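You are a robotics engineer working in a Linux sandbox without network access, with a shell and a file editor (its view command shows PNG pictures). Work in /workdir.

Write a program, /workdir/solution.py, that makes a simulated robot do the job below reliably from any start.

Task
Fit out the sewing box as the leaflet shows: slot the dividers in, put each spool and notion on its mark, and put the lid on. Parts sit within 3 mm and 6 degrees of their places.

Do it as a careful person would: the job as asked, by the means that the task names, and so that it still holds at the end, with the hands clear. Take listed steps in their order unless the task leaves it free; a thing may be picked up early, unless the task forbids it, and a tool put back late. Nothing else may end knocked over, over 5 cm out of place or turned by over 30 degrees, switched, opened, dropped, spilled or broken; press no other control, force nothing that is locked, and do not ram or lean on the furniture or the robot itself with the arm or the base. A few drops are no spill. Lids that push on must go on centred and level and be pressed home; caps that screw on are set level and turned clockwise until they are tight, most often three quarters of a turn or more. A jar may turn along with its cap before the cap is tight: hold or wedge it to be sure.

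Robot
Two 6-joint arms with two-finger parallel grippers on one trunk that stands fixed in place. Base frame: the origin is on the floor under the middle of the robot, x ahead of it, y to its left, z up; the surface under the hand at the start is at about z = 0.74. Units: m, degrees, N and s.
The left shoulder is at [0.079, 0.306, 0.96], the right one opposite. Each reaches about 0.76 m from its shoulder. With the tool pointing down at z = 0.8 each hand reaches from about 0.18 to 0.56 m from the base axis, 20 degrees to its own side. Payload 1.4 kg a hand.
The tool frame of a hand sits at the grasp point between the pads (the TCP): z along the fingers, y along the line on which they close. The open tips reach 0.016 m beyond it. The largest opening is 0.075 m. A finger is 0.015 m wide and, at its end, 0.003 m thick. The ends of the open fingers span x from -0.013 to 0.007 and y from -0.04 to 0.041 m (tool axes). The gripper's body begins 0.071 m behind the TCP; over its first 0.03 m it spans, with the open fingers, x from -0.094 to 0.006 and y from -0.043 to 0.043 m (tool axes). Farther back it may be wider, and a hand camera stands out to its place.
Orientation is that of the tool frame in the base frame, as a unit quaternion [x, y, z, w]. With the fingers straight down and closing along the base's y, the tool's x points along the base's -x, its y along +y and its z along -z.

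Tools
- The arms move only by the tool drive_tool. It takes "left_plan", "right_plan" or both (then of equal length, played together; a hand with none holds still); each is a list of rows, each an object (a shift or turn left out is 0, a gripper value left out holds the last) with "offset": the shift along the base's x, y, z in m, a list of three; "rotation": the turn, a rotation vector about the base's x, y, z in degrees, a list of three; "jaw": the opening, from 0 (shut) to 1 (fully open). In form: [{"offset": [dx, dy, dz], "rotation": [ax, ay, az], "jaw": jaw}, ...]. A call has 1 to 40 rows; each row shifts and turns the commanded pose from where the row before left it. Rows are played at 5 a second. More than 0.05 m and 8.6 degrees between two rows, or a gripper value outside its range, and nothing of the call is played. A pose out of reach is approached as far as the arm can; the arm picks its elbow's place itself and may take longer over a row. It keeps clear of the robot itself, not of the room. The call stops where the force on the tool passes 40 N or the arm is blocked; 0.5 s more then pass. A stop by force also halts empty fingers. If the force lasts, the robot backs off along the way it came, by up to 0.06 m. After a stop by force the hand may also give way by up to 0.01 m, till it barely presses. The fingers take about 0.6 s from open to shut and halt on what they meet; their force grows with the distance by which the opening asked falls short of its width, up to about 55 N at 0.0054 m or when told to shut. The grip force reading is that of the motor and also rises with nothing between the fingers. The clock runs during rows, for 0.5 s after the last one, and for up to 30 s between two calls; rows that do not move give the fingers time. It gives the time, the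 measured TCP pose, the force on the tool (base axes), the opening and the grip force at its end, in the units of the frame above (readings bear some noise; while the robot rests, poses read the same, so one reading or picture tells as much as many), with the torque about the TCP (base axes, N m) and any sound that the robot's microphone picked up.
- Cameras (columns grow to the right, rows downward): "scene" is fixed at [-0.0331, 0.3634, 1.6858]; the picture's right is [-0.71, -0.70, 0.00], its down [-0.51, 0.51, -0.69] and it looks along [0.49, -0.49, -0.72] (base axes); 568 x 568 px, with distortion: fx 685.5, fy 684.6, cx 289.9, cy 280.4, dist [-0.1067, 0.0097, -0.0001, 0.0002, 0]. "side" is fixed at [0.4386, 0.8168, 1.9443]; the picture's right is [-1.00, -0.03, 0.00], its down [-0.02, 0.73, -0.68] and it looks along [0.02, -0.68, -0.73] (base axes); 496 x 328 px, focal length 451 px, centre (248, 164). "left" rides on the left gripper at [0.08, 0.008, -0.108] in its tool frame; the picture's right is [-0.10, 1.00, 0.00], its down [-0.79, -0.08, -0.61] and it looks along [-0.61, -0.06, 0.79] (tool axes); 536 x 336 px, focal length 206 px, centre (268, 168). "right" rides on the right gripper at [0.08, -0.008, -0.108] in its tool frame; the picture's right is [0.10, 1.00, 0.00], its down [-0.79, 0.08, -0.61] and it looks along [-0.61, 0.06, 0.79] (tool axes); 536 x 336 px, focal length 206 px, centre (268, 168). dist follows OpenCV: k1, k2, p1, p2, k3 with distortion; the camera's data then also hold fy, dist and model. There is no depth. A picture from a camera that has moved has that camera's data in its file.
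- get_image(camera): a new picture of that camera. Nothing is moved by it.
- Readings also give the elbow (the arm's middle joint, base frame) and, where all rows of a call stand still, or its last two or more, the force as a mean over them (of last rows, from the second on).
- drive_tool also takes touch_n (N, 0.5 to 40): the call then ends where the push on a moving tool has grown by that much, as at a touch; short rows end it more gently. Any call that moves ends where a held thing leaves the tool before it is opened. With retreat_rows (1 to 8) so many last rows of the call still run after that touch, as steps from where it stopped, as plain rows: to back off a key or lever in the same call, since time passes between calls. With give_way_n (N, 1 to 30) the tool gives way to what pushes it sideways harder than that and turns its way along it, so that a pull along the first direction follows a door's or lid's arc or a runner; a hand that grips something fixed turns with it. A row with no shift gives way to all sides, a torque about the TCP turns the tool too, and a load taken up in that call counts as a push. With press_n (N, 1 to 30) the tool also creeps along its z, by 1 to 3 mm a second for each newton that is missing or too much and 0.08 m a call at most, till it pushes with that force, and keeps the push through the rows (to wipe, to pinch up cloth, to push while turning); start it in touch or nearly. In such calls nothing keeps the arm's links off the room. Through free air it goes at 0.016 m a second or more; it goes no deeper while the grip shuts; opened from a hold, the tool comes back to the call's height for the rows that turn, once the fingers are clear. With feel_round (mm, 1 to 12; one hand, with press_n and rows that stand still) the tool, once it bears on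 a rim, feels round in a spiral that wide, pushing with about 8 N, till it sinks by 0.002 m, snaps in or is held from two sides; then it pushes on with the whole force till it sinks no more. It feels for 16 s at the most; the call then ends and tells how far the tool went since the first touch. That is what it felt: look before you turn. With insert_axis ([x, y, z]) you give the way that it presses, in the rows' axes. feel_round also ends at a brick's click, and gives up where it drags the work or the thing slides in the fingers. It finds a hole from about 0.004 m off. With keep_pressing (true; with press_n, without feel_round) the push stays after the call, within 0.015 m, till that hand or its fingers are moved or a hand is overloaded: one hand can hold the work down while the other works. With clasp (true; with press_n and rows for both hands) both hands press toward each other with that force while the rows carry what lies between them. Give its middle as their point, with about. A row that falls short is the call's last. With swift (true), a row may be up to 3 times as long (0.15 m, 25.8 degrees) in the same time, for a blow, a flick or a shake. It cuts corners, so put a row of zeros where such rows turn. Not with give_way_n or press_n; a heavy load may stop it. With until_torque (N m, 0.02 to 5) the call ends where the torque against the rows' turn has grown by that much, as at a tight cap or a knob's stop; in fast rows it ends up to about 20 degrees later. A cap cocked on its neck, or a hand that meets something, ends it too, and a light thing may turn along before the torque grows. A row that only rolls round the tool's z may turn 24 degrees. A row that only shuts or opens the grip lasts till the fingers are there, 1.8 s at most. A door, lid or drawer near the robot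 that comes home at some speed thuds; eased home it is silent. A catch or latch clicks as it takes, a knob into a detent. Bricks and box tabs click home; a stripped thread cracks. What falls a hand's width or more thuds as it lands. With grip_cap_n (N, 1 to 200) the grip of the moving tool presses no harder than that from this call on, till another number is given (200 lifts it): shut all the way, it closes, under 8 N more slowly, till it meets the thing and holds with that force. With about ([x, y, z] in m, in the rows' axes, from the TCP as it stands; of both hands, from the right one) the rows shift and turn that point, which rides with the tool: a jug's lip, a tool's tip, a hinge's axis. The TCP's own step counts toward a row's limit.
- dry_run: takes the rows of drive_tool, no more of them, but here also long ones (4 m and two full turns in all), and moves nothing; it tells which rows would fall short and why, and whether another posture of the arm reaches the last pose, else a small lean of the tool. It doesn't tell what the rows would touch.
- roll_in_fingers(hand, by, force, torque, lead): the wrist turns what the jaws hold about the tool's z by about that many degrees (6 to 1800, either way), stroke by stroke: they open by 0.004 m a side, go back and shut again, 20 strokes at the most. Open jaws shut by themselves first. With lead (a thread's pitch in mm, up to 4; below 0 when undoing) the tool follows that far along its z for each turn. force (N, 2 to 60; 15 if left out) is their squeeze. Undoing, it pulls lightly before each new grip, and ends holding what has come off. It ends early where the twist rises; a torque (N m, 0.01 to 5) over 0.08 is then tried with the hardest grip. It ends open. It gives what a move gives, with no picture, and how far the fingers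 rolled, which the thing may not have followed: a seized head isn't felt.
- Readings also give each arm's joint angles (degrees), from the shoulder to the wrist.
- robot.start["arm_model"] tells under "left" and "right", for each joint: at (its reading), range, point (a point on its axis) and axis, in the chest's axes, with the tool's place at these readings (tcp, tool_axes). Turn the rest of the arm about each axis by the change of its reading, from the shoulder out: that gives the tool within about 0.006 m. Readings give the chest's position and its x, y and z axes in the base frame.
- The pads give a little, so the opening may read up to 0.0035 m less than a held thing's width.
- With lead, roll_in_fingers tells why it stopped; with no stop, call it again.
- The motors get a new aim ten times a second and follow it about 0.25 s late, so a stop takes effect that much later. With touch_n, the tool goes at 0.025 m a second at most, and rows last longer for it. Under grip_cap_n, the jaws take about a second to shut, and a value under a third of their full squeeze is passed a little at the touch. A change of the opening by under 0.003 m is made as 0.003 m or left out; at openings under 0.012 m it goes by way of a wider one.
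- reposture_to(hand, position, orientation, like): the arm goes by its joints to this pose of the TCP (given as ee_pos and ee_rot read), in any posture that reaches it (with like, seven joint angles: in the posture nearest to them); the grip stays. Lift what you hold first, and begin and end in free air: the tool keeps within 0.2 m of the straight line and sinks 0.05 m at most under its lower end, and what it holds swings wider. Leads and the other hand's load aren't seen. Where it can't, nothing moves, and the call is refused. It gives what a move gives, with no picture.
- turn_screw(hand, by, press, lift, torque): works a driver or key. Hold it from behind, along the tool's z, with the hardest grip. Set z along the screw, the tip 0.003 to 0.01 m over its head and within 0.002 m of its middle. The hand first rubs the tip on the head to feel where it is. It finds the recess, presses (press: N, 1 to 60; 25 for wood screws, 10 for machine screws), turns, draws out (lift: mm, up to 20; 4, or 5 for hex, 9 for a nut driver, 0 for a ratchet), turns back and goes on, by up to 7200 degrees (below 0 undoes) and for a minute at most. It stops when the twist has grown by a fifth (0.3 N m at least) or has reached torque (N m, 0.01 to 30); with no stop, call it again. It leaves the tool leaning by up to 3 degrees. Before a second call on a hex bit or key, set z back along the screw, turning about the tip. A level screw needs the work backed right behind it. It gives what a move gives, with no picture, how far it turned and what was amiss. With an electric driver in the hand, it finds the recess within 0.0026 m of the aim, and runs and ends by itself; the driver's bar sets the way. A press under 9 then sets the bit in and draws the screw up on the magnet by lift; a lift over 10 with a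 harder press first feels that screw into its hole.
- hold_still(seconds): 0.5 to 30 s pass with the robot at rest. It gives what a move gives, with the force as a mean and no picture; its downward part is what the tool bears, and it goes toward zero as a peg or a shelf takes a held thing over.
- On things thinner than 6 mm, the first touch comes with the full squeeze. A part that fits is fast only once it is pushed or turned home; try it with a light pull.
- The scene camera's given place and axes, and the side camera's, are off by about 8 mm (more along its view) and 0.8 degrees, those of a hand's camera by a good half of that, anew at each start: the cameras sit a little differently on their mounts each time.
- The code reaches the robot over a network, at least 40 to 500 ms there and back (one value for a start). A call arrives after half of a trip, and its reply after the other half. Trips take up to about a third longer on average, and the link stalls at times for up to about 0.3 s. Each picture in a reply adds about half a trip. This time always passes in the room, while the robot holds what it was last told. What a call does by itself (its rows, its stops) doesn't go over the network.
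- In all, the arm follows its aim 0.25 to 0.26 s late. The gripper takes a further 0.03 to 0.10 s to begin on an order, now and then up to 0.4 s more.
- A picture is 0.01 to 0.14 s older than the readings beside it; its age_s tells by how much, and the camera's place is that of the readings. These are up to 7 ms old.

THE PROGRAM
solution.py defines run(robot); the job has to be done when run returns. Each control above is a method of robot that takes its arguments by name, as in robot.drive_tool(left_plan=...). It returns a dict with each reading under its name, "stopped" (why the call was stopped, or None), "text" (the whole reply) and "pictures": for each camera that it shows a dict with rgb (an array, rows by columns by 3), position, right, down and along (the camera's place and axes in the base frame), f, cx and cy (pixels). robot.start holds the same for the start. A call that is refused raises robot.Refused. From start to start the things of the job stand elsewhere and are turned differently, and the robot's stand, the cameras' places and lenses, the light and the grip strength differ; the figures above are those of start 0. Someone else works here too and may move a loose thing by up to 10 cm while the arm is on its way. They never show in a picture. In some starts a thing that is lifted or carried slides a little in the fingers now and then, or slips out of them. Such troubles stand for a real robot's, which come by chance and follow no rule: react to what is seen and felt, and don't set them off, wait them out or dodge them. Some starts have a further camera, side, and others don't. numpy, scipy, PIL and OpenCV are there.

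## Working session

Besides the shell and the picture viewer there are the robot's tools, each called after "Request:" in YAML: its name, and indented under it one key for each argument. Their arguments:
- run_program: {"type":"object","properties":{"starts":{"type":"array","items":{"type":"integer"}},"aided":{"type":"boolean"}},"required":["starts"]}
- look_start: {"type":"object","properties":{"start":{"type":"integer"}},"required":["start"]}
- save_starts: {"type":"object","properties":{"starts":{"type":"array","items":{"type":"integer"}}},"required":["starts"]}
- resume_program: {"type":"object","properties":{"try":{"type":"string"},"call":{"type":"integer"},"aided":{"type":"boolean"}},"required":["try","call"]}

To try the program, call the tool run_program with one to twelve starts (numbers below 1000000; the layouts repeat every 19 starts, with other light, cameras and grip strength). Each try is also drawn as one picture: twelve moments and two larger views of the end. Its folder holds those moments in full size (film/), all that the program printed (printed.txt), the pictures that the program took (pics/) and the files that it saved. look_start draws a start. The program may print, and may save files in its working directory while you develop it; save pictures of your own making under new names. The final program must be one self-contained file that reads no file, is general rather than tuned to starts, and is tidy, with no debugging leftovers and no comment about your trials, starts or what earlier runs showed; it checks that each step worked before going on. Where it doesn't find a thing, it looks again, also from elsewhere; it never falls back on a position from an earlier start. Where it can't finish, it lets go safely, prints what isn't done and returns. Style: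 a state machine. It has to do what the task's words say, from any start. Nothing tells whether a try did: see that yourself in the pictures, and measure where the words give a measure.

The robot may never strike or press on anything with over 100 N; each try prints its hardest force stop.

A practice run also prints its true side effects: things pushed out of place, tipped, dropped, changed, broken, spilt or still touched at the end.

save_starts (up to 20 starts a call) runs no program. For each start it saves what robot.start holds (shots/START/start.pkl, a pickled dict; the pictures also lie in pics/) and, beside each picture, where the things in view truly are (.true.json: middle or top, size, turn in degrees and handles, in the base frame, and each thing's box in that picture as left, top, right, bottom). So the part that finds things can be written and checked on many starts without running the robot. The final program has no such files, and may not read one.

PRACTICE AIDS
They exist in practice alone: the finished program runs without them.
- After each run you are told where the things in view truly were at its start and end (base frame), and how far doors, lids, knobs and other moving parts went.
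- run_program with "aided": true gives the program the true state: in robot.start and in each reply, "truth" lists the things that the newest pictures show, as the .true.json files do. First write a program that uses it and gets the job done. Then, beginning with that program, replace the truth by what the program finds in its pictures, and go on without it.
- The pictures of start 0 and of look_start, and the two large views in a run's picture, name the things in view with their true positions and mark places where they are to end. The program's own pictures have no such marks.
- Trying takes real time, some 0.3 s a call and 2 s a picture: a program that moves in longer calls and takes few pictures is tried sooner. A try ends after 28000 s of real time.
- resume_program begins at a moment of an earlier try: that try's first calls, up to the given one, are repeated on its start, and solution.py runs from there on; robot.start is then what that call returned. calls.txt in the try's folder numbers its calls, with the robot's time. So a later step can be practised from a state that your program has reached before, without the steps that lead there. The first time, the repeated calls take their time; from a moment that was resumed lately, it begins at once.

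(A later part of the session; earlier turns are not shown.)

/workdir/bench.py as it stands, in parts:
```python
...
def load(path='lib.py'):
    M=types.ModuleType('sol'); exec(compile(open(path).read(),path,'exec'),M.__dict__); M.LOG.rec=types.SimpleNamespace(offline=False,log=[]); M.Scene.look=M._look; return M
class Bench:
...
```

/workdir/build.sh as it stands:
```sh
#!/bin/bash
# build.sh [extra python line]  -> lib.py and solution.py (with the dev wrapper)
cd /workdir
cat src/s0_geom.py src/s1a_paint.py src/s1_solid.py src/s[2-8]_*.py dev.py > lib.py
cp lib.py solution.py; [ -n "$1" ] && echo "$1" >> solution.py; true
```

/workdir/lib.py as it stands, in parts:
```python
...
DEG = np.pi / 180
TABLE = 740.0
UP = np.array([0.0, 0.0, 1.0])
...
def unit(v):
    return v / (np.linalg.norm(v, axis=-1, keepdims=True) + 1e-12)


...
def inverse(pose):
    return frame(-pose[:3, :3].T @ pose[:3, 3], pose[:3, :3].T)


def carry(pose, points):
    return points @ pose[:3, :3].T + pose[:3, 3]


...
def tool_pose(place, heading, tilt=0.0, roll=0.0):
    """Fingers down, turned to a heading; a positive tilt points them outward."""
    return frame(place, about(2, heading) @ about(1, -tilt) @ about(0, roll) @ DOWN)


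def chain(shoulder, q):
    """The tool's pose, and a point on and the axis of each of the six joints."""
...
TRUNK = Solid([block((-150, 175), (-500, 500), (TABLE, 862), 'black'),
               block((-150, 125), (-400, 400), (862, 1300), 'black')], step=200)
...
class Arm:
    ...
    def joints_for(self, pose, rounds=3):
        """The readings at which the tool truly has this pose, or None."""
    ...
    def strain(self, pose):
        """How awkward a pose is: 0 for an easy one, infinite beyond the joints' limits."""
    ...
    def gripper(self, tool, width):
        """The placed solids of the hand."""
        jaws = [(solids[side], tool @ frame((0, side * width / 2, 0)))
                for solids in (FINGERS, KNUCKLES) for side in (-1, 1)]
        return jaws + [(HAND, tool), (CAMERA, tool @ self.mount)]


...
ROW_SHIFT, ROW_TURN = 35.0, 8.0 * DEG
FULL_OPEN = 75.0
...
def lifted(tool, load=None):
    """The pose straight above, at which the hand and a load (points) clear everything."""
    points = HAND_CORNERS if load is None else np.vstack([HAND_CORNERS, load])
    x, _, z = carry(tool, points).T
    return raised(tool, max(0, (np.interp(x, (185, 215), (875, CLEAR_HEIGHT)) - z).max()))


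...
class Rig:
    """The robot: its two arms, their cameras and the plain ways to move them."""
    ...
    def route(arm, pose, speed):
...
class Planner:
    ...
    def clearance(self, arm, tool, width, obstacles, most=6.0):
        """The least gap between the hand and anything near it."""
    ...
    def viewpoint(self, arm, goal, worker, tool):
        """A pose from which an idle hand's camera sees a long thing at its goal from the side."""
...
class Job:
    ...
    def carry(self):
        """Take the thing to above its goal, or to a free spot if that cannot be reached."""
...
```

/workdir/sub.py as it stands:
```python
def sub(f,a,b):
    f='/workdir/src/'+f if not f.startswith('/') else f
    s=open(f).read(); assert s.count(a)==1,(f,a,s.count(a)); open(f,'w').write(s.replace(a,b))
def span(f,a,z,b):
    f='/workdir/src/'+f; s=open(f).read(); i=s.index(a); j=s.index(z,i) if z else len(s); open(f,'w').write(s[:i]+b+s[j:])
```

```bash
cd /workdir; cat src/s5_robot.py src/s6_scene.py dev.py; cat b_view.py t_plan.py brief.py
```

```text
# ------------------------------------------------------------------ moving

ROW_SHIFT, ROW_TURN = 35.0, 8.0 * DEG
FULL_OPEN = 75.0
CLEAR_HEIGHT = TABLE + 75
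# How far each joint trails its command once it slides.
FRICTION = np.array([0.16, 0.36, 0.14, 0.12, 0.26, 0.19]) * DEG


def eased(pose_at, speed=ROW_SHIFT):
    """Poses along a path over [0, 1], in the fewest rows that start and end gently."""
    for count in itertools.count(1):
        poses = [pose_at((1 - np.cos(np.pi * k / count)) / 2) for k in range(count + 1)]
        if all(np.linalg.norm(b[:3, 3] - a[:3, 3]) < speed
               and np.trace(a[:3, :3].T @ b[:3, :3]) > 1 + 2 * np.cos(ROW_TURN)
               for a, b in zip(poses, poses[1:])):
            return poses[1:]


def lifted(tool, load=None):
    """The pose straight above, at which the hand and a load (points) clear everything."""
    points = HAND_CORNERS if load is None else np.vstack([HAND_CORNERS, load])
    x, _, z = carry(tool, points).T
    return raised(tool, max(0, (np.interp(x, (185, 215), (875, CLEAR_HEIGHT)) - z).max()))


def in_rows(start, path):
    """A path with every step that is too long for one row divided."""
    rows = []
    for a, b in zip([start] + path, path):
        count = int(max(np.linalg.norm(b[:3, 3] - a[:3, 3]) / 45,
                        np.linalg.norm(rotvec(a[:3, :3].T @ b[:3, :3])) / (8.4 * DEG))) + 1
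        rows += [between(a, b, (k + 1) / count) for k in range(count)]
    return rows


class Rig:
    """The robot: its two arms, their cameras and the plain ways to move them."""

    def __init__(self, robot, belief):
        self.robot = robot
        self.arms = [Arm(name, belief, robot.start) for name in ('left', 'right')]
        self.left, self.right = self.arms

    def other(self, arm):
        return self.left if arm is self.right else self.right

    def picture(self, arm):
        reply = self.robot.get_image(camera=arm.name)
        return View(reply['pictures'][arm.name], arm, self.arms)

    def play(self, paths, widths=None, rest=4, **options):
        """Drive arms through commanded poses and let them rest; false if stopped."""
        paths = {arm: in_rows(arm.aim, path) for arm, path in paths.items()}
        length = max(map(len, paths.values())) + rest
        for first in range(0, length, 40):
            plans = {}
            for arm, path in paths.items():
                rows = plans[arm.name + '_plan'] = []
                for k in range(first, min(first + 40, length)):
                    pose = path[k] if k < len(path) else arm.aim
                    rows.append({
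                        'offset': ((pose[:3, 3] - arm.aim[:3, 3]) / 1000).tolist(),
                        'rotation': (rotvec(pose[:3, :3] @ arm.aim[:3, :3].T) / DEG).tolist()})
                    arm.aim = pose
                if widths and arm in widths:
                    rows[0]['jaw'] = float(np.clip(widths[arm] / FULL_OPEN, 0, 1))
            self.reply = self.robot.drive_tool(**plans, **options)
            for arm in self.arms:
                arm.read(self.reply)
            if self.reply['stopped'] or 'out of reach' in self.reply['text']:
                for arm in paths:
                    arm.aim = arm.pose_read(self.reply)
                return False
        return True

    def travel(self, goals, widths=None, speed=ROW_SHIFT):
        """Take arms up, over everything and down to true poses."""
        paths = {arm: self.route(arm, pose, speed) for arm, pose in goals.items()}
        for arm in goals:
            arm.sag = arm.sag * (arm.held is not None)
        return None not in paths.values() and self.play(paths, widths)

    @staticmethod
    def route(arm, pose, speed):
        load = None if arm.held is None else carry(arm.held.local, arm.held.solid.points)
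        here = arm.pose()
        ends = [arm.joints_for(p) for p in (lifted(here, load), lifted(pose, load), pose)]
        if any(joints is None for joints in ends[1:]):
            return None
        first, last, goal = ends
        first = arm.joints if first is None else first

        def over(share):
            joints = first + share * (last - first)
            true = arm.pose(joints)
            return raised(chain(arm.shoulder, joints)[0], lifted(true, load)[2, 3] - true[2, 3])

        goal = chain(arm.shoulder, goal)[0]
        return (eased(lambda s: between(arm.aim, over(0), s), speed / 1.5) + eased(over, speed)
                + eased(lambda s: between(over(1), goal, s), speed / 1.5))

    def glide(self, arm, poses):
        """Follow true poses closely, leading each joint by its friction and its sag."""
        path, last, lead = [], arm.joints, 0
        for pose in poses:
            joints = arm.joints_for(pose)
            if joints is None:
                return False
            lead, last = np.clip(lead + 1.5 * (joints - last), -FRICTION, FRICTION), joints
            path.append(chain(arm.shoulder, joints + lead + arm.sag)[0])
        if not self.play({arm: path}, rest=3):
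            return False
        arm.sag = arm.sag + 0.35 * np.clip(last - arm.joints, -DEG, DEG)
        return True

    def steer(self, arm, pose, speed=12.0):
        """Move straight to a true pose nearby."""
        start = arm.pose()
        return self.glide(arm, eased(lambda s: between(start, pose, s), speed))

    def relax(self, arm):
        """Stop pressing: bring the command back to where the tool is."""
        start, end = arm.aim, chain(arm.shoulder, arm.joints)[0]
        arm.sag = np.zeros(6)
        return self.play({arm: eased(lambda s: between(start, end, s), 12)}, rest=1)

    def jaws(self, arm, width, force=200):
        return self.play({arm: []}, {arm: width}, rest=4 if width else 6, grip_cap_n=force)

    def go_home(self, arm):
        if np.linalg.norm(arm.pose()[:3, 3] - arm.home[:3, 3]) > 40:
            self.travel({arm: arm.home})


# ------------------------------------------------------------------- scene

WORKPLACE = np.array([[170.0, -700.0], [730.0, 410.0]])


def turns(count, tip=0.0, span=360):
    """Orientations tipped about y and then turned evenly about the vertical."""
    return [about(2, k * span / count * DEG) @ about(1, tip * DEG) for k in range(count)]


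class Scene:
    """The things of the job, and the ways to find them and to keep track of them."""

    def __init__(self, rig, belief):
        self.rig, self.belief = rig, belief
        stands, topples = turns(1), turns(16, 90) + turns(1, 180)
        flats = [turn @ about(0, np.pi / 2) for turn in turns(36)]
        self.board = Thing('board', BOARD, belief)
        self.box = Thing('box', BOX, belief, 'liner walnut', turns(36))
        self.lid = Thing('lid', LID, belief, 'patch walnut', turns(18, span=180))
        self.rack = Thing('rack', RACK, belief, 'beech', turns(36))
        self.dividers = [Thing(name, solid, belief, 'beech', flats + turns(18, span=180)) for name, solid in (
            ('long divider', LONG_DIVIDER), ('first short divider', SHORT_DIVIDER),
            ('second short divider', SHORT_DIVIDER))]
        for divider, (_, y) in zip(self.dividers, RACK_ROWS):
            divider.local, divider.holder = frame((0, y, 4)), self.rack
            belief.reset(divider.slot, spread((3, 1, 0.5), (1.5, 0.5, 1)))
        self.spools = {colour: Thing(colour + ' spool', spool(colour), belief, colour,
                                     stands + turns(8, 90, 180)) for colour in PEG_X}
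        self.needles = Thing('needle case', NEEDLE_CASE, belief, 'purple', stands + topples)
        self.thimble = Thing('thimble', THIMBLE, belief, 'brass', stands + topples)
        self.tin = Thing('pin tin', TIN, belief, 'green', stands + topples)
        self.tape = Thing('measuring tape', TAPE, belief, 'tape', stands + turns(8, 90, 180))
        self.cushion = Thing('pincushion', CUSHION, belief, 'red', stands + topples)
        self.small = [self.cushion, self.tin, self.tape, *self.spools.values(), self.needles,
                      self.thimble]
        self.all = [self.board, self.box, self.lid, self.rack, *self.dividers, *self.small]
        self.fingers = [(arm, k) for arm in rig.arms for k in (0, 1)]

    def known(self):
        return [thing for thing in self.all if thing.local is not None
                and (not isinstance(thing.holder, Thing) or thing.holder.local is not None)]

    def ground(self, points, with_box=True):
        """Height of the table, of the board or of the box's floor under each point."""
        heights = np.full(len(points), TABLE)
        for thing, level in [(self.board, 8)] + [(self.box, FLOOR)] * with_box:
            if thing.local is not None and thing.holder is None:
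                inside = (abs(carry(inverse(thing.local), points)[:, :2]) < thing.solid.high[:2]).all(1)
                heights[inside] = np.maximum(heights[inside], thing.local[2, 3] + level)
        return heights

    def rested(self, solid, place, turn):
        """The pose of a solid that is let down with its middle over a place."""
        pose = frame((*place[:2], TABLE), turn) @ frame(-solid.middle)
        points = carry(pose, solid.points)
        return shifted(pose, UP * (self.ground(points) - points[:, 2]).max())

    def edge_near(self, place, reach):
        """The outward direction of the board's edge, if it is within reach of a place."""
        local = carry(inverse(self.board.local), np.r_[place[:2], TABLE])[:2]
        beyond = abs(local) - BOARD.high[:2]
        axis = beyond.argmax()
        if abs(beyond[axis]) < reach:
            return self.board.local[:3, axis] * np.sign(local[axis])
        return None

    def find_board(self, views):
        """Calibrate both arms on the board's edges; gives the share of them that was found."""
        green = []
        for view in views:
            pixels = view.grid(4)
            tones = tone(view.rgb[pixels[:, 1], pixels[:, 0]])
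            pixels = pixels[(tones[:, 1] < -0.2) & (tones[:, 2] < -0.05) & (tones[:, 2] > tones[:, 1])]
            green.append(view.on_level(pixels[view.rays(pixels)[:, 2] < -0.6], TABLE + 8))
        green = np.vstack(green)
        if len(green) < 100:
            return 0.0
        middle = np.percentile(green[:, 0], 3) + BOARD.high[0], np.percentile(green[:, 1], [0.5, 99.5]).mean()
        self.board.put(flat(*middle, TABLE), (30, 40, 0.1), (0.02, 0.02, 2))
        return fit(self.belief, views, [self.board], [self.board, *self.fingers],
                   (60, 45, 30, 20, 12, 7, 4, 2), (0.8, 0.2))[self.board][1]

    def hints(self, thing, views, count=4):
        """The places where the pictures show most of a thing's colour unexplained."""
        cells = np.mgrid[WORKPLACE[0, 0]:WORKPLACE[1, 0]:5, WORKPLACE[0, 1]:WORKPLACE[1, 1]:5]
        points = np.dstack([*cells, np.full_like(cells[0], TABLE + 22)])
        paints = np.array([PAINTS.index(paint) for paint in thing.paints.split()])[:, None, None]
        votes, voters = 0, 0.5
        for view in views:
            gain, seen = view.gain(points, (TONE_UP[paints] + TONE_SIDE[paints]) / 2, paints, 15)
            votes, voters = votes + np.maximum(gain.max(0) - 0.5, 0), voters + seen
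        votes = cv2.GaussianBlur(votes / voters, (0, 0), thing.solid.radius / 15,
                                 borderType=cv2.BORDER_CONSTANT)
        places = []
        while len(places) < count and votes.max() > 0.04:
            places.append(points[np.unravel_index(votes.argmax(), votes.shape)])
            votes[np.linalg.norm(points - places[-1], axis=2) < thing.solid.radius + 15] = 0
        return places

    def sweep(self, solid, pose, views, span, steps):
        """Slide a pose over a grid; gives the best gain, its share per point, and the pose."""
        shifts = np.mgrid[-steps:steps + 1, -steps:steps + 1, 0:1].reshape(3, -1).T * span / max(steps, 1)
        total, count = 0, 10
        for view in views:
            points, tones, paints = view.template(solid, pose, 9 if steps > 3 else 18)
            gain, seen = view.gain(points + shifts[:, None], tones, paints, 10)
            total, count = total + gain.sum(1), count + seen.sum(1)
        best = total.argmax()
        return total[best], total[best] / count[best], shifted(pose, shifts[best])

    def guesses(self, thing, place, views):
        """The likeliest resting poses of a thing near a place."""
        solid, rests = thing.solid, list(thing.rests)
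        outward = self.edge_near(place, solid.radius + 5)
        if thing in self.small and outward is not None:
            rests += [rotation(np.cross(UP, outward) * lean * DEG) for lean in (13, 22)]
        span = 8 + 0.4 * solid.radius
        found = sorted((self.sweep(solid, self.rested(solid, place, turn), views, span, 6)
                        for turn in rests), key=lambda guess: -guess[0])
        poses = []
        for total, _, pose in found:
            if total > 0.6 * found[0][0] > 0 and len(poses) < 4 and all(
                    np.linalg.norm(rotvec(pose[:3, :3].T @ other[:3, :3])) > 35 * DEG for other in poses):
                poses.append(pose)
        return [max((self.sweep(solid, self.rested(solid, carry(pose, solid.middle),
                                                   about(2, yaw * DEG) @ pose[:3, :3]), views, span / 5, 3)
                     for yaw in (-6, -3, 0, 3, 6)), key=lambda guess: guess[0])[2] for pose in poses]

    def settle(self, thing, pose):
        """Start a thing's estimate from a pose in which it should be at rest."""
        points = carry(pose, thing.solid.points)
        points = np.vstack([points + (x, y, 0) for x in (-4, 4) for y in (-4, 4)])
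        level = np.ptp(self.ground(points, thing is not self.box)) < 2
        if thing in self.small:
            doubt = ((4, 4, 0.4), (1, 1, 10)) if level else ((4, 4, 2), (6, 6, 10))
        elif thing in self.dividers:
            doubt = (4, 4, 0.5), (1, 1, 5)
        else:
            doubt = ((4, 4, 0.2), (0.2, 0.2, 5)) if level else ((4, 4, 2), (2.5, 2.5, 5))
        thing.put(pose, *doubt)

    def locate(self, thing, views, places=None):
        """Search pictures for a thing, near some places or wherever its colour shows."""
        thing.local = thing.holder = None
        others = self.known()
        for view in views:
            view.stage(others)
            view.balance()
        before, trials = self.belief.snapshot(), []
        for place in self.hints(thing, views) if places is None else places:
            near = [view for view in views if view.within(view.project(place[None]), 8)[0]]
            near = sorted(near, key=lambda view: np.linalg.norm(view.pose[:3, 3] - place))[:4]
            for pose in self.guesses(thing, place, near) if near else []:
                copies = [copy.copy(view) for view in near]
                self.settle(thing, pose)
                count, share = fit(self.belief, copies, others + [thing], [thing], (6, 4, 3, 2))[thing]
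                total, gain, _ = self.sweep(thing.solid, thing.local, near, 0, 0)
                LOG.fine('   ', thing.name, place, thing.centre(), '%.0f' % (lean_of(thing.local) / DEG), np.array([count, share, total, gain]))  # DEV
                if count > 8 and gain > 0 and share + 0.3 * min(gain, 1) > 0.75:
                    trials.append((total * share ** 2 / len(near), thing.local))
                self.belief.restore(before)
        if trials:
            self.settle(thing, max(trials, key=lambda trial: trial[0])[1])
        return bool(trials)

    def find_all(self, views):
        """Search pictures for all things."""
        for thing in (self.box, self.lid, self.rack, *self.small):
            self.relocate(thing, views)
        return fit(self.belief, views, self.known(), self.known() + self.fingers, (5, 3, 2))

    def look(self, arms, focus=()):
        """Take pictures and update what they show; things that seem to have gone are sought."""
        views = [self.rig.picture(arm) for arm in arms]
        known, before = self.known(), self.belief.snapshot()
        quality = fit(self.belief, views, known, known + self.fingers, (8, 5, 3, 2))
        doubtful = [thing for thing in known[1:] if quality[thing][0] > 10 and quality[thing][1]
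                    < (0.28 if thing not in focus else 0.4 if thing in self.dividers else 0.48)]
        LOG('     look', [(t.name, int(quality[t][0]), round(float(quality[t][1]), 2)) for t in known if t in doubtful or t in focus])  # DEV
        if doubtful:
            self.belief.restore(before)
            for view in views:
                view.wobble = np.zeros(6)
            still = [thing for thing in known if thing not in doubtful and thing.holder not in doubtful]
            fit(self.belief, views, still, still + self.fingers, (8, 5, 3, 2))
            for thing in doubtful:
                if thing in self.known() and (thing in focus or thing.holder is None):
                    self.follow(thing, views)
        return views

    def presence(self, thing, views):
        """How well a thing's colours show where it is believed to be: in all, and per point."""
        for view in views:
            view.stage([other for other in self.known() if other is not thing])
        return self.sweep(thing.solid, thing.pose(), views, 0, 0)[:2]

    def follow(self, thing, views):
        """Try whether a thing has shifted a little or gone elsewhere, or only shows badly."""
        before = self.belief.snapshot()
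        held = isinstance(thing.holder, Arm)
        total, gain = self.presence(thing, views)
        for reaches in ((10, 7, 5, 3, 2), (20, 14, 10, 7, 5, 3, 2)):
            thing.loosen(*(((6, 0.2, 6), (0.5, 8, 0.5)) if held else ((6, 6, 3), (4, 4, 6))))
            count, share = fit(self.belief, [copy.copy(view) for view in views], self.known(),
                               [thing], reaches)[thing]
            LOG('     follow', thing.name, int(count), round(share, 2), np.array([gain, total, self.presence(thing, views)[0]]))  # DEV
            if count > 10 and share > 0.6 and self.presence(thing, views)[0] > total - 0.05 * abs(total):
                return
            self.belief.restore(before)
        if not held:
            found = self.relocate(thing, views)
            if gain > 0.7 and not (found and self.presence(thing, views)[0] > 1.3 * total):
                self.belief.restore(before)
            LOG('     relocate', thing.name, found, thing.local is not None and thing.centre())  # DEV

    def relocate(self, thing, views):
        """Seek a thing that is not where it was; the rack with the dividers that it still holds."""
        if thing is not self.rack:
            found = self.locate(thing, views)
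        else:
            thing.solid = rack([row for row, divider in zip(RACK_ROWS, self.dividers)
                                if divider.holder is thing])
            found = self.locate(thing, views)
            thing.solid = RACK
        if found:
            fit(self.belief, views, self.known(), [thing], (4, 3, 2))
        return found




# ---- development wrapper
import pickle as _pickle, traceback as _tb, time as _time
class _Log:
    verbose=False; stop=None; rec=None; lines=[]
    def __call__(s,*a):
        s.lines.append(' '.join(map(str,a)))
        if s.rec is None or getattr(s.rec,'offline',False) is True: print(*a)
    def fine(s,*a):
        if s.verbose: print(*a)
    def state(s,job,st):
        s.job=job; r=getattr(job.rig,'reply',None) or {}
        s(f'[{len(s.rec.log)-1} t={r.get("t",0):.0f}]',st.name,job.move.thing.name if job.move and st.name not in('CHOOSE','SEARCH','FINISH') else '')
        if STOP and STOP(job,st): raise KeyboardInterrupt
LOG=_Log(); STOP=None; _DRAW={}
_look=Scene.look
def _drawlook(s,arms,focus=()):
    V=_look(s,arms,focus); n=len(LOG.rec.log)-len(V)
    for i,v in enumerate(V):
        P=[np.c_[v.project(carry(v.placed[k][1],e['local'])),np.where(e['weight']==0,0,np.where(abs(e['miss'])<.8,1,2))] for k,e in v.matched.items() if k in v.placed]
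        _DRAW[n+i]=np.vstack(P).astype(np.float32) if P else None
    return V
Scene.look=_drawlook
class _Rec:
    offline=False
    def __init__(s,robot):
        s.r=robot; s.Refused=robot.Refused; s.start=robot.start; s.log=[('start',{},s.pack(robot.start))]
    def pack(s,r):
        r=dict(r); r['pictures']={k:dict(p,rgb=cv2.imencode('.png',p['rgb'])[1]) for k,p in (r.get('pictures') or {}).items()}; return r
    def __getattr__(s,n):
        def call(**k):
            r=getattr(s.r,n)(**k); s.log.append((n,k,s.pack(r)))
            if r.get('stopped') or 'out of reach' in r['text']: LOG('   !!',r.get('stopped'),[l[:150] for l in r['text'].split('\n') if not l.startswith(('left_','right_','chest','t:','left joints','right joints'))])
            else:
                x=[l[:150] for l in r['text'].split('\n') if not l.startswith(('left_','right_','chest','t:','left joints','right joints','taken'))]
                if x: LOG('   !!',x)
            return r
        return call
_run=run
def run(robot):
    np.set_printoptions(precision=1,suppress=True,linewidth=170)
    if getattr(robot,'offline',False) is True: LOG.rec=robot; return _run(robot)
    LOG.rec=rec=_Rec(robot)
    try: _run(rec)
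    except KeyboardInterrupt: pass
    except Exception: LOG(_tb.format_exc()); print(_tb.format_exc()[-400:])
    finally: _pickle.dump(_DRAW,open('draw.pkl','wb')); _pickle.dump(rec.log,open('rec.pkl','wb')); open('log.txt','w').write('\n'.join(LOG.lines)+'\n')
import sys,bench,numpy as np,itertools
M=bench.load('lib.py'); globals().update({k:v for k,v in vars(M).items() if not k.startswith('__')})
np.set_printoptions(precision=1,suppress=True,linewidth=200)
for run in sys.argv[1:]:
    B=bench.Bench(M,run); seen=set()
    for e in B.E:
        if 'LINE_UP' in e['state'] and len(e['arms'])==2 and e['focus'][0] not in seen:
            seen.add(e['focus'][0]); (worker,arm),(t,box)=B.set(e,'after'); P=B.job.planner; goal=box.pose()@P.seats[t].pose; target=goal[:3,3]+20*UP
            tool=raised(worker.pose(),-55); cam=(arm.pose()@arm.mount)[:3,3]-target
            obstacles=worker.gripper(tool,40)+[(t.solid,tool@t.local)]; R=[]
            for x,y,h,tilt in itertools.product(range(220,500,30),(80,110,140,170,200,240),range(-160,161,20),(0,15,30)):
                pose=lifted(tool_pose((x,target[1]+y*arm.side,TABLE),h*DEG,tilt*DEG)); camera=pose@arm.mount; r,d,a=carry(inverse(camera),target)
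                if a>0 and abs(r)<.8*a and -.55<d/a<.05:
                    s=camera[:3,3]-target; off=np.arccos(abs(unit(s[:2])@goal[:2,0]))/DEG; st=arm.strain(pose)
                    if st<2 and np.linalg.norm(s)<340: R.append((-off,x,y,h,tilt,st,s,pose))
            out=[]
            for r in sorted(R,key=lambda r:r[0]):
                if P.clearance(arm,r[-1],FULL_OPEN,obstacles,35)>=35 and P.clearance(arm,r[-1],FULL_OPEN,[(TRUNK,np.eye(4))],12)>=12:
                    out.append('off%.0f x%d y%d h%d t%d s%.1f'%(-r[0],*r[1:6])+str(r[6].round()))
                    if len(out)==2: break
            print(run[4:],t.name[:9],worker.name,'had off%.0f'%(np.arccos(abs(unit(cam[:2])@goal[:2,0]))/DEG),cam.round(),*out)
from ds import *
import sys,pickle,os,json,glob
def truth(i):
    T={}
    for f in glob.glob(f'shots/{i}/pics/*.true.json'):
        for t in json.load(open(f))['things']: T[t['name'],tuple(t['centre'])]=t
    return list(T.values())
def scene_of(i,seed=0):
    class R: start=rp.start(i)
    job=Job(R); sc=job.scene; by={KEY[k]:None for k in KEY}; rng=np.random.default_rng(i+seed)
    if seed:
        for a in job.rig.arms: C=sc.belief.cov[a.slot,a.slot]; a.correct(rng.multivariate_normal(np.zeros(len(C)),C))
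    m=dict(box=sc.box,long=sc.dividers[0],thimble=sc.thimble,needles=sc.needles,cushion=sc.cushion,tape=sc.tape,tin=sc.tin,lid=sc.lid,board=sc.board,**sc.spools)
    T=truth(i); T.sort(key=lambda t:t['name']!='green project board')
    for t in T:
        k=KEY.get(t['name']); c=1000*np.array(t['centre'])
        if k=='board': sc.board.local=flat(c[0],c[1],TABLE)
        elif k=='long':
            sc.rack.local=flat(c[0],c[1]+42,748); sc.rack.solid=RACK
            for d,(_,y) in zip(sc.dividers,RACK_ROWS): d.holder=sc.rack; d.local=frame((0,y,4))
        elif k in m:
            R_=about(2,t['yaw']*DEG)@about(1,(t['tilt'] or 0)*DEG)
            if k in('box','lid'): m[k].local=flat(c[0],c[1],round(t['foot_top_z'][0]*1000),t['yaw']*DEG)
            else: m[k].local=frame(c,R_)@frame(-m[k].solid.middle)
    return job
ht=lambda T:'(%.0f,%.0f h%.0f t%.0f)'%(*T[:2,3],np.arctan2(-T[0,1],T[1,1])/DEG,np.arcsin(np.clip(-T[2,0],-1,1))/DEG)
def play(job,full):
    P=job.planner; sc=job.scene; t0=time.time(); out=[]; todo=list(P.seats); n=0
    while todo and n<45:
        if P.box_is_handy(): th=todo[0]
        else: th=sc.box
        if th.local is None: out.append('missing '+th.name); todo.pop(0); continue
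        S.LOG.rec=S._Rec; m=P.move_for(th); n+=1
        if m is None:
            out.append('NONE '+th.name)
            if th is sc.box: break
            todo.pop(0); continue
        x=m.thing; tool=x.pose()@m.grip.pose; x.holder=m.arm; x.local=inverse(m.grip.pose); g=P.goal_for(m); x.holder=None; x.local=sc.box.pose()@g if m.final else g; T=x.local@m.grip.pose
        costs=[[w for w in l.split() if '.' in w or w=='inf'][0] for l in S.LOG.lines]; S.LOG.lines.clear()
        if full or not m.final and (x is not sc.box or len(costs)>2) or min(map(float,costs))>2: out.append(f"{x.name[:9]} {m.arm.name[0]} {ht(tool)+ht(T) if full or x is sc.lid else ''}{'F' if m.final else ''}{','.join(c[:3] for c in costs)}")
        if m.final: todo.pop(0); x.put(x.local,1,1,sc.box)
    return n,'%.0fs'%(time.time()-t0),('\n   ' if full else ' | ').join(out)
if __name__=='__main__':
    for i in sys.argv[1:]:
        if i!='-v': print(i,*play(scene_of(int(i),1),'-v' in sys.argv),flush=True)
import sys,re
# one line per move
for run in sys.argv[1:]:
    print('==',run); cur=''
    short=dict(APPROACH='A',GRASP='G',CARRY='C',SET_DOWN='S',LINE_UP='u',INSERT='I',EASE_IN='E',LOWER='L',RELEASE='R',CHECK='k',PRESS='P',DROPPED='DROP',SEARCH='SEARCH',REVIEW='REVIEW',FINISH='FINISH',SURVEY='V')
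    for l in open(f'runs/{run}/log.txt'):
        m=re.match(r'\[(\d+) t=(\d+)\] (\w+) ?(.*)',l)
        if m:
            if m[3]=='CHOOSE':
                if cur: print(cur)
                cur=f'{m[1]:>4} '
            elif m[3]=='APPROACH': cur+=m[4]+': A'
            else: cur+=short[m[3]]
        elif l.startswith('   plan'):
            if 'inf' in l: cur+='x'
        elif l.startswith('   !!'): cur+=' !!'+l[5:90].strip()+' '
        elif l.startswith('     follow'): cur+='f'
        elif l.startswith('     relocate'): cur+='<'+l[14:].strip()+'>'
        elif l.startswith('   misfit'): cur+=' '+re.sub(r' +',' ',l[l.index('['):].strip())
        elif l.startswith('   pressed'): cur+=l[:70].strip()
        elif 'Error' in l: cur+=l.strip()
    print(cur)
```

```bash
cd /workdir; export OMP_NUM_THREADS=1 OPENBLAS_NUM_THREADS=1; cat > b_view2.py <<'EOF'
import sys,bench,numpy as np,itertools
M=bench.load('lib.py'); globals().update({k:v for k,v in vars(M).items() if not k.startswith('__')})
np.set_printoptions(precision=1,suppress=True,linewidth=200)
for run in sys.argv[1:]:
    B=bench.Bench(M,run); seen=set()
    for e in B.E:
        if 'LINE_UP' in e['state'] and len(e['arms'])==2 and e['focus'][0] not in seen:
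            seen.add(e['focus'][0]); (worker,arm),(t,box)=B.set(e,'after'); P=B.job.planner; goal=box.pose()@P.seats[t].pose; target=goal[:3,3]+20*UP
            tool=goal@inverse(t.local); worker.held=t
            arm.joints=arm.joints_for(arm.home); arm.aim=chain(arm.shoulder,arm.joints)[0]
            print(run,t.name,worker.name,'goal',goal[:3,3],'tool',tool[:3,3],'heading %.0f tilt %.0f'%(np.arctan2(-tool[0,1],tool[1,1])/DEG,np.arcsin(-tool[2,0])/DEG))
            ranked=[]
            for x, y, heading, tilt in itertools.product(range(250, 500, 40), range(80, 281, 40), range(-160, 161, 20), (15, 30)):
                pose = lifted(tool_pose((x, target[1] + y * arm.side, TABLE), heading * DEG, tilt * DEG))
                camera = pose @ arm.mount
                right, down, ahead = carry(inverse(camera), target)
                if ahead > 0 and abs(right) < 0.7 * ahead and -0.55 < down / ahead < 0.05:
                    sight = camera[:3, 3] - target
                    endwise = max(abs(unit(sight[:2]) @ goal[:2, 0]) - 0.6, 0)
                    ranked.append((np.linalg.norm(sight) / 200 + 4 * endwise + unit(sight)[2] + down / ahead + arm.strain(pose), pose,(x,y,heading,tilt),sight))
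            now = worker.gripper(worker.pose(), 40); then = worker.gripper(tool, 40) + now; now.append((t.solid,t.pose()))
            for cost,pose,p,sight in sorted(ranked,key=lambda r:r[0])[:40]:
                if cost==np.inf: break
                way=Rig.route(arm,pose,ROW_SHIFT) or []
                a=P.clearance(arm,pose,FULL_OPEN,then,60); b=min([P.clearance(arm,s,FULL_OPEN,now,50) for s in way[::2]] or [-1])
                ok=a>=55 and b>=35
                if ok or a>30: print('   %.2f'%cost,p,sight.round(),'%.0f %.0f'%(a,b))
                if ok: break
EOF
python b_view2.py 015_start1 015_start0 2>&1 | cut -c1-150
```

```text
015_start1 long divider left goal [309.1  45.9 746.3] tool [308.7  45.8 778.4] heading 90 tilt 19
   2.50 (490, 80, 100, 30) [ 208. -199.  115.] 42 25
   2.57 (490, 80, 120, 30) [ 247. -182.  115.] 35 31
015_start1 first short divider left goal [308.6   9.1 746.5] tool [342.2   8.7 774.2] heading 179 tilt 8
015_start1 second short divider left goal [308.7  80.5 746.5] tool [344.6  80.4 774.8] heading 179 tilt 8
015_start1 lid right goal [309.1  44.5 765.9] tool [307.6  44.5 820.4] heading 15 tilt 17
   2.51 (490, 80, -100, 30) [212. 204. 106.] 39 27
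015_start0 long divider right goal [299.    0.9 746. ] tool [298.9 -57.7 774.4] heading 90 tilt 28
   1.66 (250, 120, 0, 30) [-175.  128.  120.] 47 20
   1.74 (250, 120, 20, 15) [-153.   91.  151.] 51 14
   1.78 (290, 120, 0, 30) [-135.  128.  120.] 48 0
   1.97 (250, 120, 0, 15) [-157.  128.  151.] 47 21
   2.19 (290, 120, 0, 15) [-117.  128.  151.] 48 0
   2.21 (250, 120, -20, 30) [-165.  171.  120.] 40 19
   2.38 (290, 120, -20, 30) [-125.  171.  120.] 41 4
   2.43 (250, 160, 0, 15) [-157.  168.  151.] 60 26
   2.53 (490, 80, -100, 30) [221. 203. 120.] 60 50
015_start0 first short divider left goal [298.9 -35.2 746. ] tool [274.2 -35.2 776.7] heading 179 tilt 7
015_start0 second short divider left goal [299.6  36.2 745.9] tool [269.2  36.3 776.5] heading 179 tilt 4
```

```bash
cd /workdir; export OMP_NUM_THREADS=1 OPENBLAS_NUM_THREADS=1; cat > b_view2.py <<'EOF'
import sys,bench,numpy as np,itertools,time
M=bench.load('lib.py'); globals().update({k:v for k,v in vars(M).items() if not k.startswith('__')})
np.set_printoptions(precision=1,suppress=True,linewidth=200)
for run in sys.argv[1:]:
    B=bench.Bench(M,run); seen=set()
    for e in B.E:
        if 'LINE_UP' in e['state'] and len(e['arms'])==2 and e['focus'][0] not in seen:
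            seen.add(e['focus'][0]); (worker,arm),(t,box)=B.set(e,'after'); P=B.job.planner; goal=box.pose()@P.seats[t].pose; target=goal[:3,3]+20*UP
            if 'short' in t.name: continue
            tool=goal@inverse(t.local); worker.held=t
            arm.joints=arm.joints_for(arm.home); arm.aim=chain(arm.shoulder,arm.joints)[0]
            print(run,t.name,worker.name,'goal',goal[:3,3],'tool',tool[:3,3],'heading %.0f tilt %.0f'%(np.arctan2(-tool[0,1],tool[1,1])/DEG,np.arcsin(-tool[2,0])/DEG))
            ranked=[]; t0=time.time()
            for x, y, heading, tilt in itertools.product(range(220, 560, 30), range(40, 281, 30), range(-180, 181, 15), (0,15, 30,45)):
                pose = lifted(tool_pose((x, target[1] + y * arm.side, TABLE), heading * DEG, tilt * DEG))
                camera = pose @ arm.mount
                right, down, ahead = carry(inverse(camera), target)
                if ahead > 0 and abs(right) < 0.8 * ahead and -0.55 < down / ahead < 0.15:
                    sight = camera[:3, 3] - target
                    endwise = max(abs(unit(sight[:2]) @ goal[:2, 0]) - 0.6, 0)
                    ranked.append((np.linalg.norm(sight) / 200 + 4 * endwise + unit(sight)[2] + down / ahead + arm.strain(pose), pose,(x,y,heading,tilt),sight,right/ahead,down/ahead))
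            now = worker.gripper(worker.pose(), 40); then = worker.gripper(tool, 40) + now; now.append((t.solid,t.pose())); n=0
            for k,(cost,pose,p,sight,r,d) in enumerate(sorted(ranked,key=lambda r:r[0])):
                if cost==np.inf: break
                a=P.clearance(arm,pose,FULL_OPEN,then,70)
                if a<55: continue
                c=P.clearance(arm, pose, FULL_OPEN, [(TRUNK, np.eye(4))], 40)
                way=Rig.route(arm,pose,ROW_SHIFT) or []
                b=min([P.clearance(arm,s,FULL_OPEN,now,50) for s in way[::2]] or [-1])
                ok=a>=55 and b>=35 and c>=20
                n+=1
                if ok or n<5: print('   ',k,'%.2f'%cost,p,sight.round(),'%.0f %.0f %.0f'%(a,b,c),'%.2f %.2f'%(r,d),'%.0fs'%(time.time()-t0))
                if ok: break
EOF
python b_view2.py 015_start1 015_start0 015_start2 015_start5 2>&1 | cut -c1-150
```

```text
015_start1 long divider left goal [309.1  45.9 746.3] tool [308.7  45.8 778.4] heading 90 tilt 19
    297 2.21 (520, 70, 105, 45) [ 250. -194.   80.] 70 50 40 0.67 -0.12 2s
015_start1 lid right goal [309.1  44.5 765.9] tool [307.6  44.5 820.4] heading 15 tilt 17
    181 2.00 (520, 40, -105, 45) [256. 172.  70.] 62 50 40 -0.79 -0.11 1s
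015_start0 long divider right goal [299.    0.9 746. ] tool [298.9 -57.7 774.4] heading 90 tilt 28
    116 1.77 (250, 130, 15, 15) [-155.  110.  151.] 59 17 -3 -0.71 -0.18 1s
    136 1.81 (220, 130, 0, 45) [-215.  138.  120.] 56 45 -3 -0.56 -0.34 2s
    168 1.93 (490, 40, -105, 45) [234. 169.  84.] 69 50 40 -0.71 -0.17 2s
015_start2 long divider left goal [311.3   0.1 745.9] tool [311.6  55.1 772.3] heading -90 tilt 18
    238 2.12 (220, 130, -30, 0) [-164. -101.  208.] 57 44 -3 0.70 -0.18 2s
    246 2.12 (250, 160, 0, 30) [-179. -171.  115.] 68 30 -1 0.74 -0.11 2s
    264 2.17 (250, 160, 0, 45) [-188. -171.  117.] 70 38 -3 0.80 -0.37 2s
    276 2.19 (220, 160, 0, 30) [-209. -171.  115.] 68 47 -3 0.65 -0.06 2s
    331 2.35 (490, 70, 105, 45) [ 222. -189.   82.] 61 50 40 0.61 -0.15 2s
015_start2 lid right goal [310.6   0.6 765.4] tool [311.8   3.2 819.3] heading -120 tilt 50
    840 3.06 (220, 190, 0, 45) [-232.  198.  101.] 57 32 -3 -0.73 -0.23 2s
    1030 3.26 (220, 160, -15, 45) [-225.  204.  101.] 65 30 -3 -0.43 -0.20 2s
    1373 3.61 (550, 220, -90, 45) [247. 361.  65.] 68 50 40 -0.59 -0.01 3s
015_start5 long divider left goal [309.  -15.2 746. ] tool [309.   41.8 774.3] heading -90 tilt 19
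    147 1.85 (490, 40, 105, 45) [ 224. -160.   84.] 55 50 40 0.71 -0.20 2s
```

```bash
cd /workdir; export OMP_NUM_THREADS=1 OPENBLAS_NUM_THREADS=1; python - <<'EOF'
from sub import *
sub('src/s7_plan.py','''itertools.product(range(250, 500, 40), range(80, 281, 40),
                                                     range(-160, 161, 20), (15, 30)):''','''itertools.product(range(250, 551, 30), range(40, 281, 30),
                                                     range(-150, 151, 15), (15, 30, 45)):''')
sub('src/s7_plan.py','abs(right) < 0.7 * ahead','abs(right) < 0.8 * ahead')
EOF
./build.sh; cat > b_view3.py <<'EOF'
import sys,bench,numpy as np,itertools,time
M=bench.load('lib.py'); globals().update({k:v for k,v in vars(M).items() if not k.startswith('__')})
np.set_printoptions(precision=1,suppress=True,linewidth=200)
for run in sys.argv[1:]:
    B=bench.Bench(M,run); seen=set()
    for e in B.E:
        if 'LINE_UP' in e['state'] and len(e['arms'])==2 and e['focus'][0] not in seen:
            seen.add(e['focus'][0]); (worker,arm),(t,box)=B.set(e,'after'); P=B.job.planner; goal=box.pose()@P.seats[t].pose; target=goal[:3,3]+20*UP
            tool=goal@inverse(t.local); worker.held=t
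            arm.joints=arm.joints_for(arm.home); arm.aim=chain(arm.shoulder,arm.joints)[0]; t0=time.time()
            p=P.viewpoint(arm,goal,worker,tool)
            print(run,t.name,worker.name,p is not None and (p[:3,3].round(),((p@arm.mount)[:3,3]-target).round()),'%.1fs'%(time.time()-t0))
EOF
python b_view3.py 015_start1 015_start0 015_start2 015_start5 2>&1 | cut -c1-150
```

```text
015_start1 long divider left False 0.4s
015_start1 first short divider left (array([ 370., -191.,  832.]), array([   6., -308.,  114.])) 0.4s
015_start1 second short divider left (array([ 410., -119.,  832.]), array([  46., -308.,  114.])) 0.4s
015_start1 lid right (array([250., 244., 839.]), array([ 13., 306., 113.])) 0.4s
015_start0 long divider right (array([490.,  81., 832.]), array([221., 203., 120.])) 0.2s
015_start0 first short divider left (array([ 410., -235.,  832.]), array([  56., -304.,  114.])) 0.3s
015_start0 second short divider left (array([ 410., -164.,  832.]), array([  55., -304.,  114.])) 0.3s
015_start2 long divider left (array([ 490., -120.,  832.]), array([ 210., -234.,  115.])) 0.3s
015_start2 first short divider left (array([ 370., -164.,  832.]), array([   9., -308.,  115.])) 0.3s
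015_start2 second short divider left (array([ 330., -235.,  832.]), array([ -65., -284.,  115.])) 0.3s
015_start2 lid right False 0.3s
015_start5 long divider left (array([490., -95., 832.]), array([ 249., -177.,  118.])) 0.3s
015_start5 first short divider left (array([ 410., -179.,  832.]), array([  51., -307.,  118.])) 0.3s
015_start5 second short divider left (array([ 410., -251.,  832.]), array([  51., -308.,  118.])) 0.4s
Traceback (most recent call last):
  File "<stdin>", line 2, in <module>
  File "/workdir/sub.py", line 3, in sub
    s=open(f).read(); assert s.count(a)==1,(f,a,s.count(a)); open(f,'w').write(s.replace(a,b))
      ~~~~^^^
FileNotFoundError: [Errno 2] No such file or directory: '/workdir/src/src/s7_plan.py'
```

```bash
cd /workdir; export OMP_NUM_THREADS=1 OPENBLAS_NUM_THREADS=1; cat sub.py; python - <<'EOF'
from sub import *
sub('s7_plan.py','''itertools.product(range(250, 500, 40), range(80, 281, 40),
                                                     range(-160, 161, 20), (15, 30)):''','''itertools.product(range(250, 551, 30), range(40, 281, 30),
                                                     range(-150, 151, 15), (15, 30, 45)):''')
sub('s7_plan.py','abs(right) < 0.7 * ahead','abs(right) < 0.8 * ahead')
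EOF
./build.sh; python b_view3.py 015_start1 015_start0 015_start2 015_start5 2>&1 | cut -c1-150
```

```text
def sub(f,a,b):
    f='/workdir/src/'+f if not f.startswith('/') else f
    s=open(f).read(); assert s.count(a)==1,(f,a,s.count(a)); open(f,'w').write(s.replace(a,b))
def span(f,a,z,b):
    f='/workdir/src/'+f; s=open(f).read(); i=s.index(a); j=s.index(z,i) if z else len(s); open(f,'w').write(s[:i]+b+s[j:])
015_start1 long divider left (array([520., -24., 831.]), array([ 250., -194.,   80.])) 1.0s
015_start1 first short divider left (array([ 370., -181.,  831.]), array([ -26., -286.,   79.])) 1.1s
015_start1 second short divider left (array([ 370., -109.,  831.]), array([ -26., -286.,   79.])) 1.1s
015_start1 lid right (array([520.,  84., 831.]), array([256., 172.,  70.])) 0.9s
015_start0 long divider right (array([490.,  41., 831.]), array([234., 169.,  84.])) 0.9s
015_start0 first short divider left (array([ 370., -225.,  831.]), array([ -15., -282.,   81.])) 1.1s
015_start0 second short divider left (array([ 370., -154.,  831.]), array([ -16., -282.,   81.])) 1.2s
015_start2 long divider left (array([490., -70., 831.]), array([ 222., -189.,   82.])) 1.0s
015_start2 first short divider left (array([280., -94., 831.]), array([ -53., -255.,   82.])) 1.1s
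015_start2 second short divider left (array([ 370., -225.,  831.]), array([ -23., -287.,   82.])) 1.0s
015_start2 lid right (array([550., 191., 831.]), array([247., 331.,  65.])) 1.4s
015_start5 long divider left (array([490., -55., 831.]), array([ 224., -160.,   84.])) 0.9s
015_start5 first short divider left (array([ 370., -169.,  831.]), array([ -22., -287.,   84.])) 1.1s
015_start5 second short divider left (array([ 370., -241.,  831.]), array([ -22., -287.,   84.])) 1.0s
```

Request:
run_program:
  starts: [3,4,16,17]

```text
start 3: the program ran to its end; ended at 1652 s after 807 calls; force stops 0; side effects: none; picture: runs/016_start3/film.png
truly, at the start (base frame, m): sewing box middle [0.638, -0.228, 0.766], turned -90.0 degrees; long divider middle [0.638, -0.04, 0.766], turned 0.0 degrees; short divider middle [0.638, 0.002, 0.766], turned 0.0 degrees; short divider middle [0.638, 0.044, 0.766], turned 0.0 degrees; teal wooden spool middle [0.465, -0.265, 0.77], turned 31.0 degrees; blue wooden spool middle [0.386, -0.237, 0.762], turned 41.0 degrees; pink wooden spool middle [0.416, 0.159, 0.754], turned 92.0 degrees; yellow wooden spool middle [0.407, 0.099, 0.754], turned -86.0 degrees; brass thimble middle [0.384, -0.328, 0.752], turned -94.0 degrees; needle case middle [0.388, -0.293, 0.763], turned 162.0 degrees; red pincushion middle [0.453, -0.068, 0.769], turned 127.0 degrees; rolled measuring tape middle [0.427, -0.463, 0.754], turned -22.0 degrees; safety pin tin middle [0.474, -0.386, 0.769], turned 89.0 degrees; sewing box lid middle [0.651, -0.607, 0.776], turned 135.0 degrees; caddy middle [0.51, 0.556, 0.771], turned -90.0 degrees
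truly, at the end (base frame, m): sewing box middle [0.347, -0.114, 0.758], turned 87.0 degrees; long divider middle [0.347, -0.114, 0.76], turned 87.0 degrees; short divider middle [0.345, -0.149, 0.76], turned -3.0 degrees; short divider middle [0.348, -0.078, 0.76], turned -3.0 degrees; teal wooden spool middle [0.308, -0.198, 0.768], turned 119.0 degrees; blue wooden spool middle [0.31, -0.166, 0.768], turned 119.0 degrees; pink wooden spool middle [0.312, -0.128, 0.768], turned 66.0 degrees; yellow wooden spool middle [0.314, -0.096, 0.768], turned -163.0 degrees; brass thimble middle [0.316, -0.055, 0.758], turned -2.0 degrees; needle case middle [0.317, -0.026, 0.769], turned -131.0 degrees; red pincushion middle [0.378, -0.186, 0.767], turned 91.0 degrees; rolled measuring tape middle [0.381, -0.114, 0.755], turned 12.0 degrees; safety pin tin middle [0.383, -0.043, 0.767], turned 127.0 degrees; sewing box lid middle [0.346, -0.113, 0.794], turned -93.0 degrees; caddy middle [0.51, 0.556, 0.771], turned -90.0 degrees; green project board middle [0.598, -0.228, 0.744], turned -90.0 degrees
Not done: lid

start 4: the program ran to its end; ended at 1225 s after 591 calls; force stops 1, the hardest at 40 N; side effects: none; picture: runs/016_start4/film.png
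truly, at the start (base frame, m): sewing box middle [0.588, -0.178, 0.766], turned -90.0 degrees; long divider middle [0.588, 0.01, 0.766], turned 0.0 degrees; short divider middle [0.588, 0.052, 0.766], turned 0.0 degrees; short divider middle [0.588, 0.094, 0.766], turned 0.0 degrees; teal wooden spool middle [0.472, -0.153, 0.77], turned -140.0 degrees; blue wooden spool middle [0.364, 0.186, 0.754], turned -2.0 degrees; pink wooden spool middle [0.491, 0.158, 0.77], turned 68.0 degrees; yellow wooden spool middle [0.356, -0.106, 0.762], turned -33.0 degrees; brass thimble middle [0.403, -0.22, 0.76], turned -167.0 degrees; needle case middle [0.418, -0.444, 0.771], turned 162.0 degrees; red pincushion middle [0.278, -0.147, 0.761], turned 167.0 degrees; rolled measuring tape middle [0.48, -0.209, 0.757], turned 11.0 degrees; safety pin tin middle [0.294, -0.25, 0.761], turned -156.0 degrees; sewing box lid middle [0.667, -0.537, 0.774], turned -161.0 degrees; green project board middle [0.548, -0.178, 0.744], turned -90.0 degrees; divider holder middle [0.588, 0.052, 0.754], turned -90.0 degrees
truly, at the end (base frame, m): sewing box middle [0.309, 0.017, 0.758], turned -90.0 degrees; long divider middle [0.309, 0.017, 0.76], turned -90.0 degrees; short divider middle [0.309, 0.052, 0.76], turned 0.0 degrees; short divider middle [0.309, -0.019, 0.76], turned 0.0 degrees; blue wooden spool middle [0.343, 0.073, 0.768], turned -154.0 degrees; pink wooden spool middle [0.343, 0.032, 0.768], turned 119.0 degrees; needle case middle [0.343, -0.071, 0.769], turned -113.0 degrees; red pincushion middle [0.276, 0.088, 0.767], turned 124.0 degrees; safety pin tin middle [0.274, -0.054, 0.767], turned -142.0 degrees; sewing box lid middle [0.309, 0.017, 0.794], turned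 -90.0 degrees; caddy middle [0.46, 0.606, 0.771], turned -90.0 degrees; green project board middle [0.548, -0.178, 0.744], turned -90.0 degrees
The pink spool slipped out of the fingers.
The sewing box is fitted out and closed.

start 16: the program ran to its end; ended at 1456 s after 765 calls; force stops 0; side effects: none; picture: runs/016_start16/film.png
truly, at the start (base frame, m): sewing box middle [0.589, -0.121, 0.766], turned -91.0 degrees; long divider middle [0.592, 0.067, 0.766], turned -1.0 degrees; short divider middle [0.593, 0.109, 0.766], turned -1.0 degrees; short divider middle [0.593, 0.151, 0.766], turned -1.0 degrees; teal wooden spool middle [0.434, 0.08, 0.77], turned 149.0 degrees; blue wooden spool middle [0.413, 0.01, 0.77], turned -77.0 degrees; pink wooden spool middle [0.453, -0.16, 0.77], turned 24.0 degrees; yellow wooden spool middle [0.33, -0.124, 0.762], turned 97.0 degrees; brass thimble middle [0.491, -0.077, 0.76], turned -160.0 degrees; needle case middle [0.371, -0.059, 0.748], turned 90.0 degrees; red pincushion middle [0.436, 0.257, 0.769], turned 75.0 degrees; rolled measuring tape middle [0.389, -0.177, 0.757], turned 28.0 degrees; safety pin tin middle [0.349, -0.363, 0.759], turned -96.0 degrees; sewing box lid middle [0.542, -0.49, 0.776], turned 98.0 degrees; green project board middle [0.549, -0.121, 0.744], turned -91.0 degrees; caddy middle [0.46, 0.656, 0.771], turned -90.0 degrees
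truly, at the end (base frame, m): sewing box middle [0.324, -0.13, 0.758], turned -91.0 degrees; long divider middle [0.324, -0.13, 0.76], turned -91.0 degrees; short divider middle [0.325, -0.094, 0.76], turned -1.0 degrees; short divider middle [0.324, -0.166, 0.76], turned -1.0 degrees; teal wooden spool middle [0.36, -0.043, 0.768], turned -167.0 degrees; blue wooden spool middle [0.359, -0.076, 0.768], turned -42.0 degrees; pink wooden spool middle [0.358, -0.114, 0.768], turned 90.0 degrees; yellow wooden spool middle [0.358, -0.147, 0.768], turned 129.0 degrees; brass thimble middle [0.358, -0.186, 0.758], turned 169.0 degrees; needle case middle [0.357, -0.216, 0.769], turned 69.0 degrees; red pincushion middle [0.295, -0.062, 0.767], turned 82.0 degrees; rolled measuring tape middle [0.293, -0.132, 0.755], turned 86.0 degrees; safety pin tin middle [0.289, -0.205, 0.767], turned -107.0 degrees; sewing box lid middle [0.324, -0.13, 0.794], turned 89.0 degrees; green project board middle [0.552, -0.121, 0.744], turned -91.0 degrees; caddy middle [0.46, 0.656, 0.771], turned -90.0 degrees
The pin tin slipped out of the fingers.
The sewing box is fitted out and closed.

start 17: the program ran to its end; ended at 1338 s after 692 calls; force stops 1, the hardest at 40 N; side effects: none; picture: runs/016_start17/film.png
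truly, at the start (base frame, m): sewing box middle [0.637, -0.139, 0.766], turned -172.0 degrees; long divider middle [0.638, 0.01, 0.766], turned 0.0 degrees; short divider middle [0.638, 0.052, 0.766], turned 0.0 degrees; short divider middle [0.638, 0.094, 0.766], turned 0.0 degrees; teal wooden spool middle [0.414, -0.265, 0.754], turned -91.0 degrees; blue wooden spool middle [0.446, -0.15, 0.77], turned 76.0 degrees; pink wooden spool middle [0.402, -0.014, 0.754], turned -92.0 degrees; yellow wooden spool middle [0.47, 0.147, 0.77], turned 11.0 degrees; brass thimble middle [0.382, -0.338, 0.752], turned -32.0 degrees; needle case middle [0.508, -0.292, 0.771], turned 11.0 degrees; red pincushion middle [0.509, 0.239, 0.765], turned -108.0 degrees; rolled measuring tape middle [0.343, -0.02, 0.749], turned 50.0 degrees; safety pin tin middle [0.498, -0.466, 0.769], turned -48.0 degrees; sewing box lid middle [0.643, -0.572, 0.776], turned 73.0 degrees; caddy middle [0.51, 0.606, 0.771], turned -90.0 degrees; green project board middle [0.598, -0.178, 0.744], turned -90.0 degrees
truly, at the end (base frame, m): sewing box middle [0.346, 0.114, 0.758], turned -85.0 degrees; long divider middle [0.346, 0.114, 0.76], turned -85.0 degrees; short divider middle [0.342, 0.149, 0.76], turned 5.0 degrees; short divider middle [0.349, 0.078, 0.76], turned 5.0 degrees; teal wooden spool middle [0.371, 0.204, 0.768], turned 94.0 degrees; blue wooden spool middle [0.375, 0.171, 0.768], turned 66.0 degrees; pink wooden spool middle [0.378, 0.133, 0.768], turned -55.0 degrees; yellow wooden spool middle [0.381, 0.1, 0.768], turned -54.0 degrees; rolled measuring tape middle [0.312, 0.112, 0.755], turned 120.0 degrees; safety pin tin middle [0.319, 0.04, 0.767], turned 52.0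 degrees; sewing box lid middle [0.346, 0.115, 0.794], turned -85.0 degrees; caddy middle [0.51, 0.606, 0.771], turned -90.0 degrees; green project board middle [0.598, -0.178, 0.744], turned -90.0 degrees
The blue spool slipped out of the fingers.
The sewing box is fitted out and closed.
```

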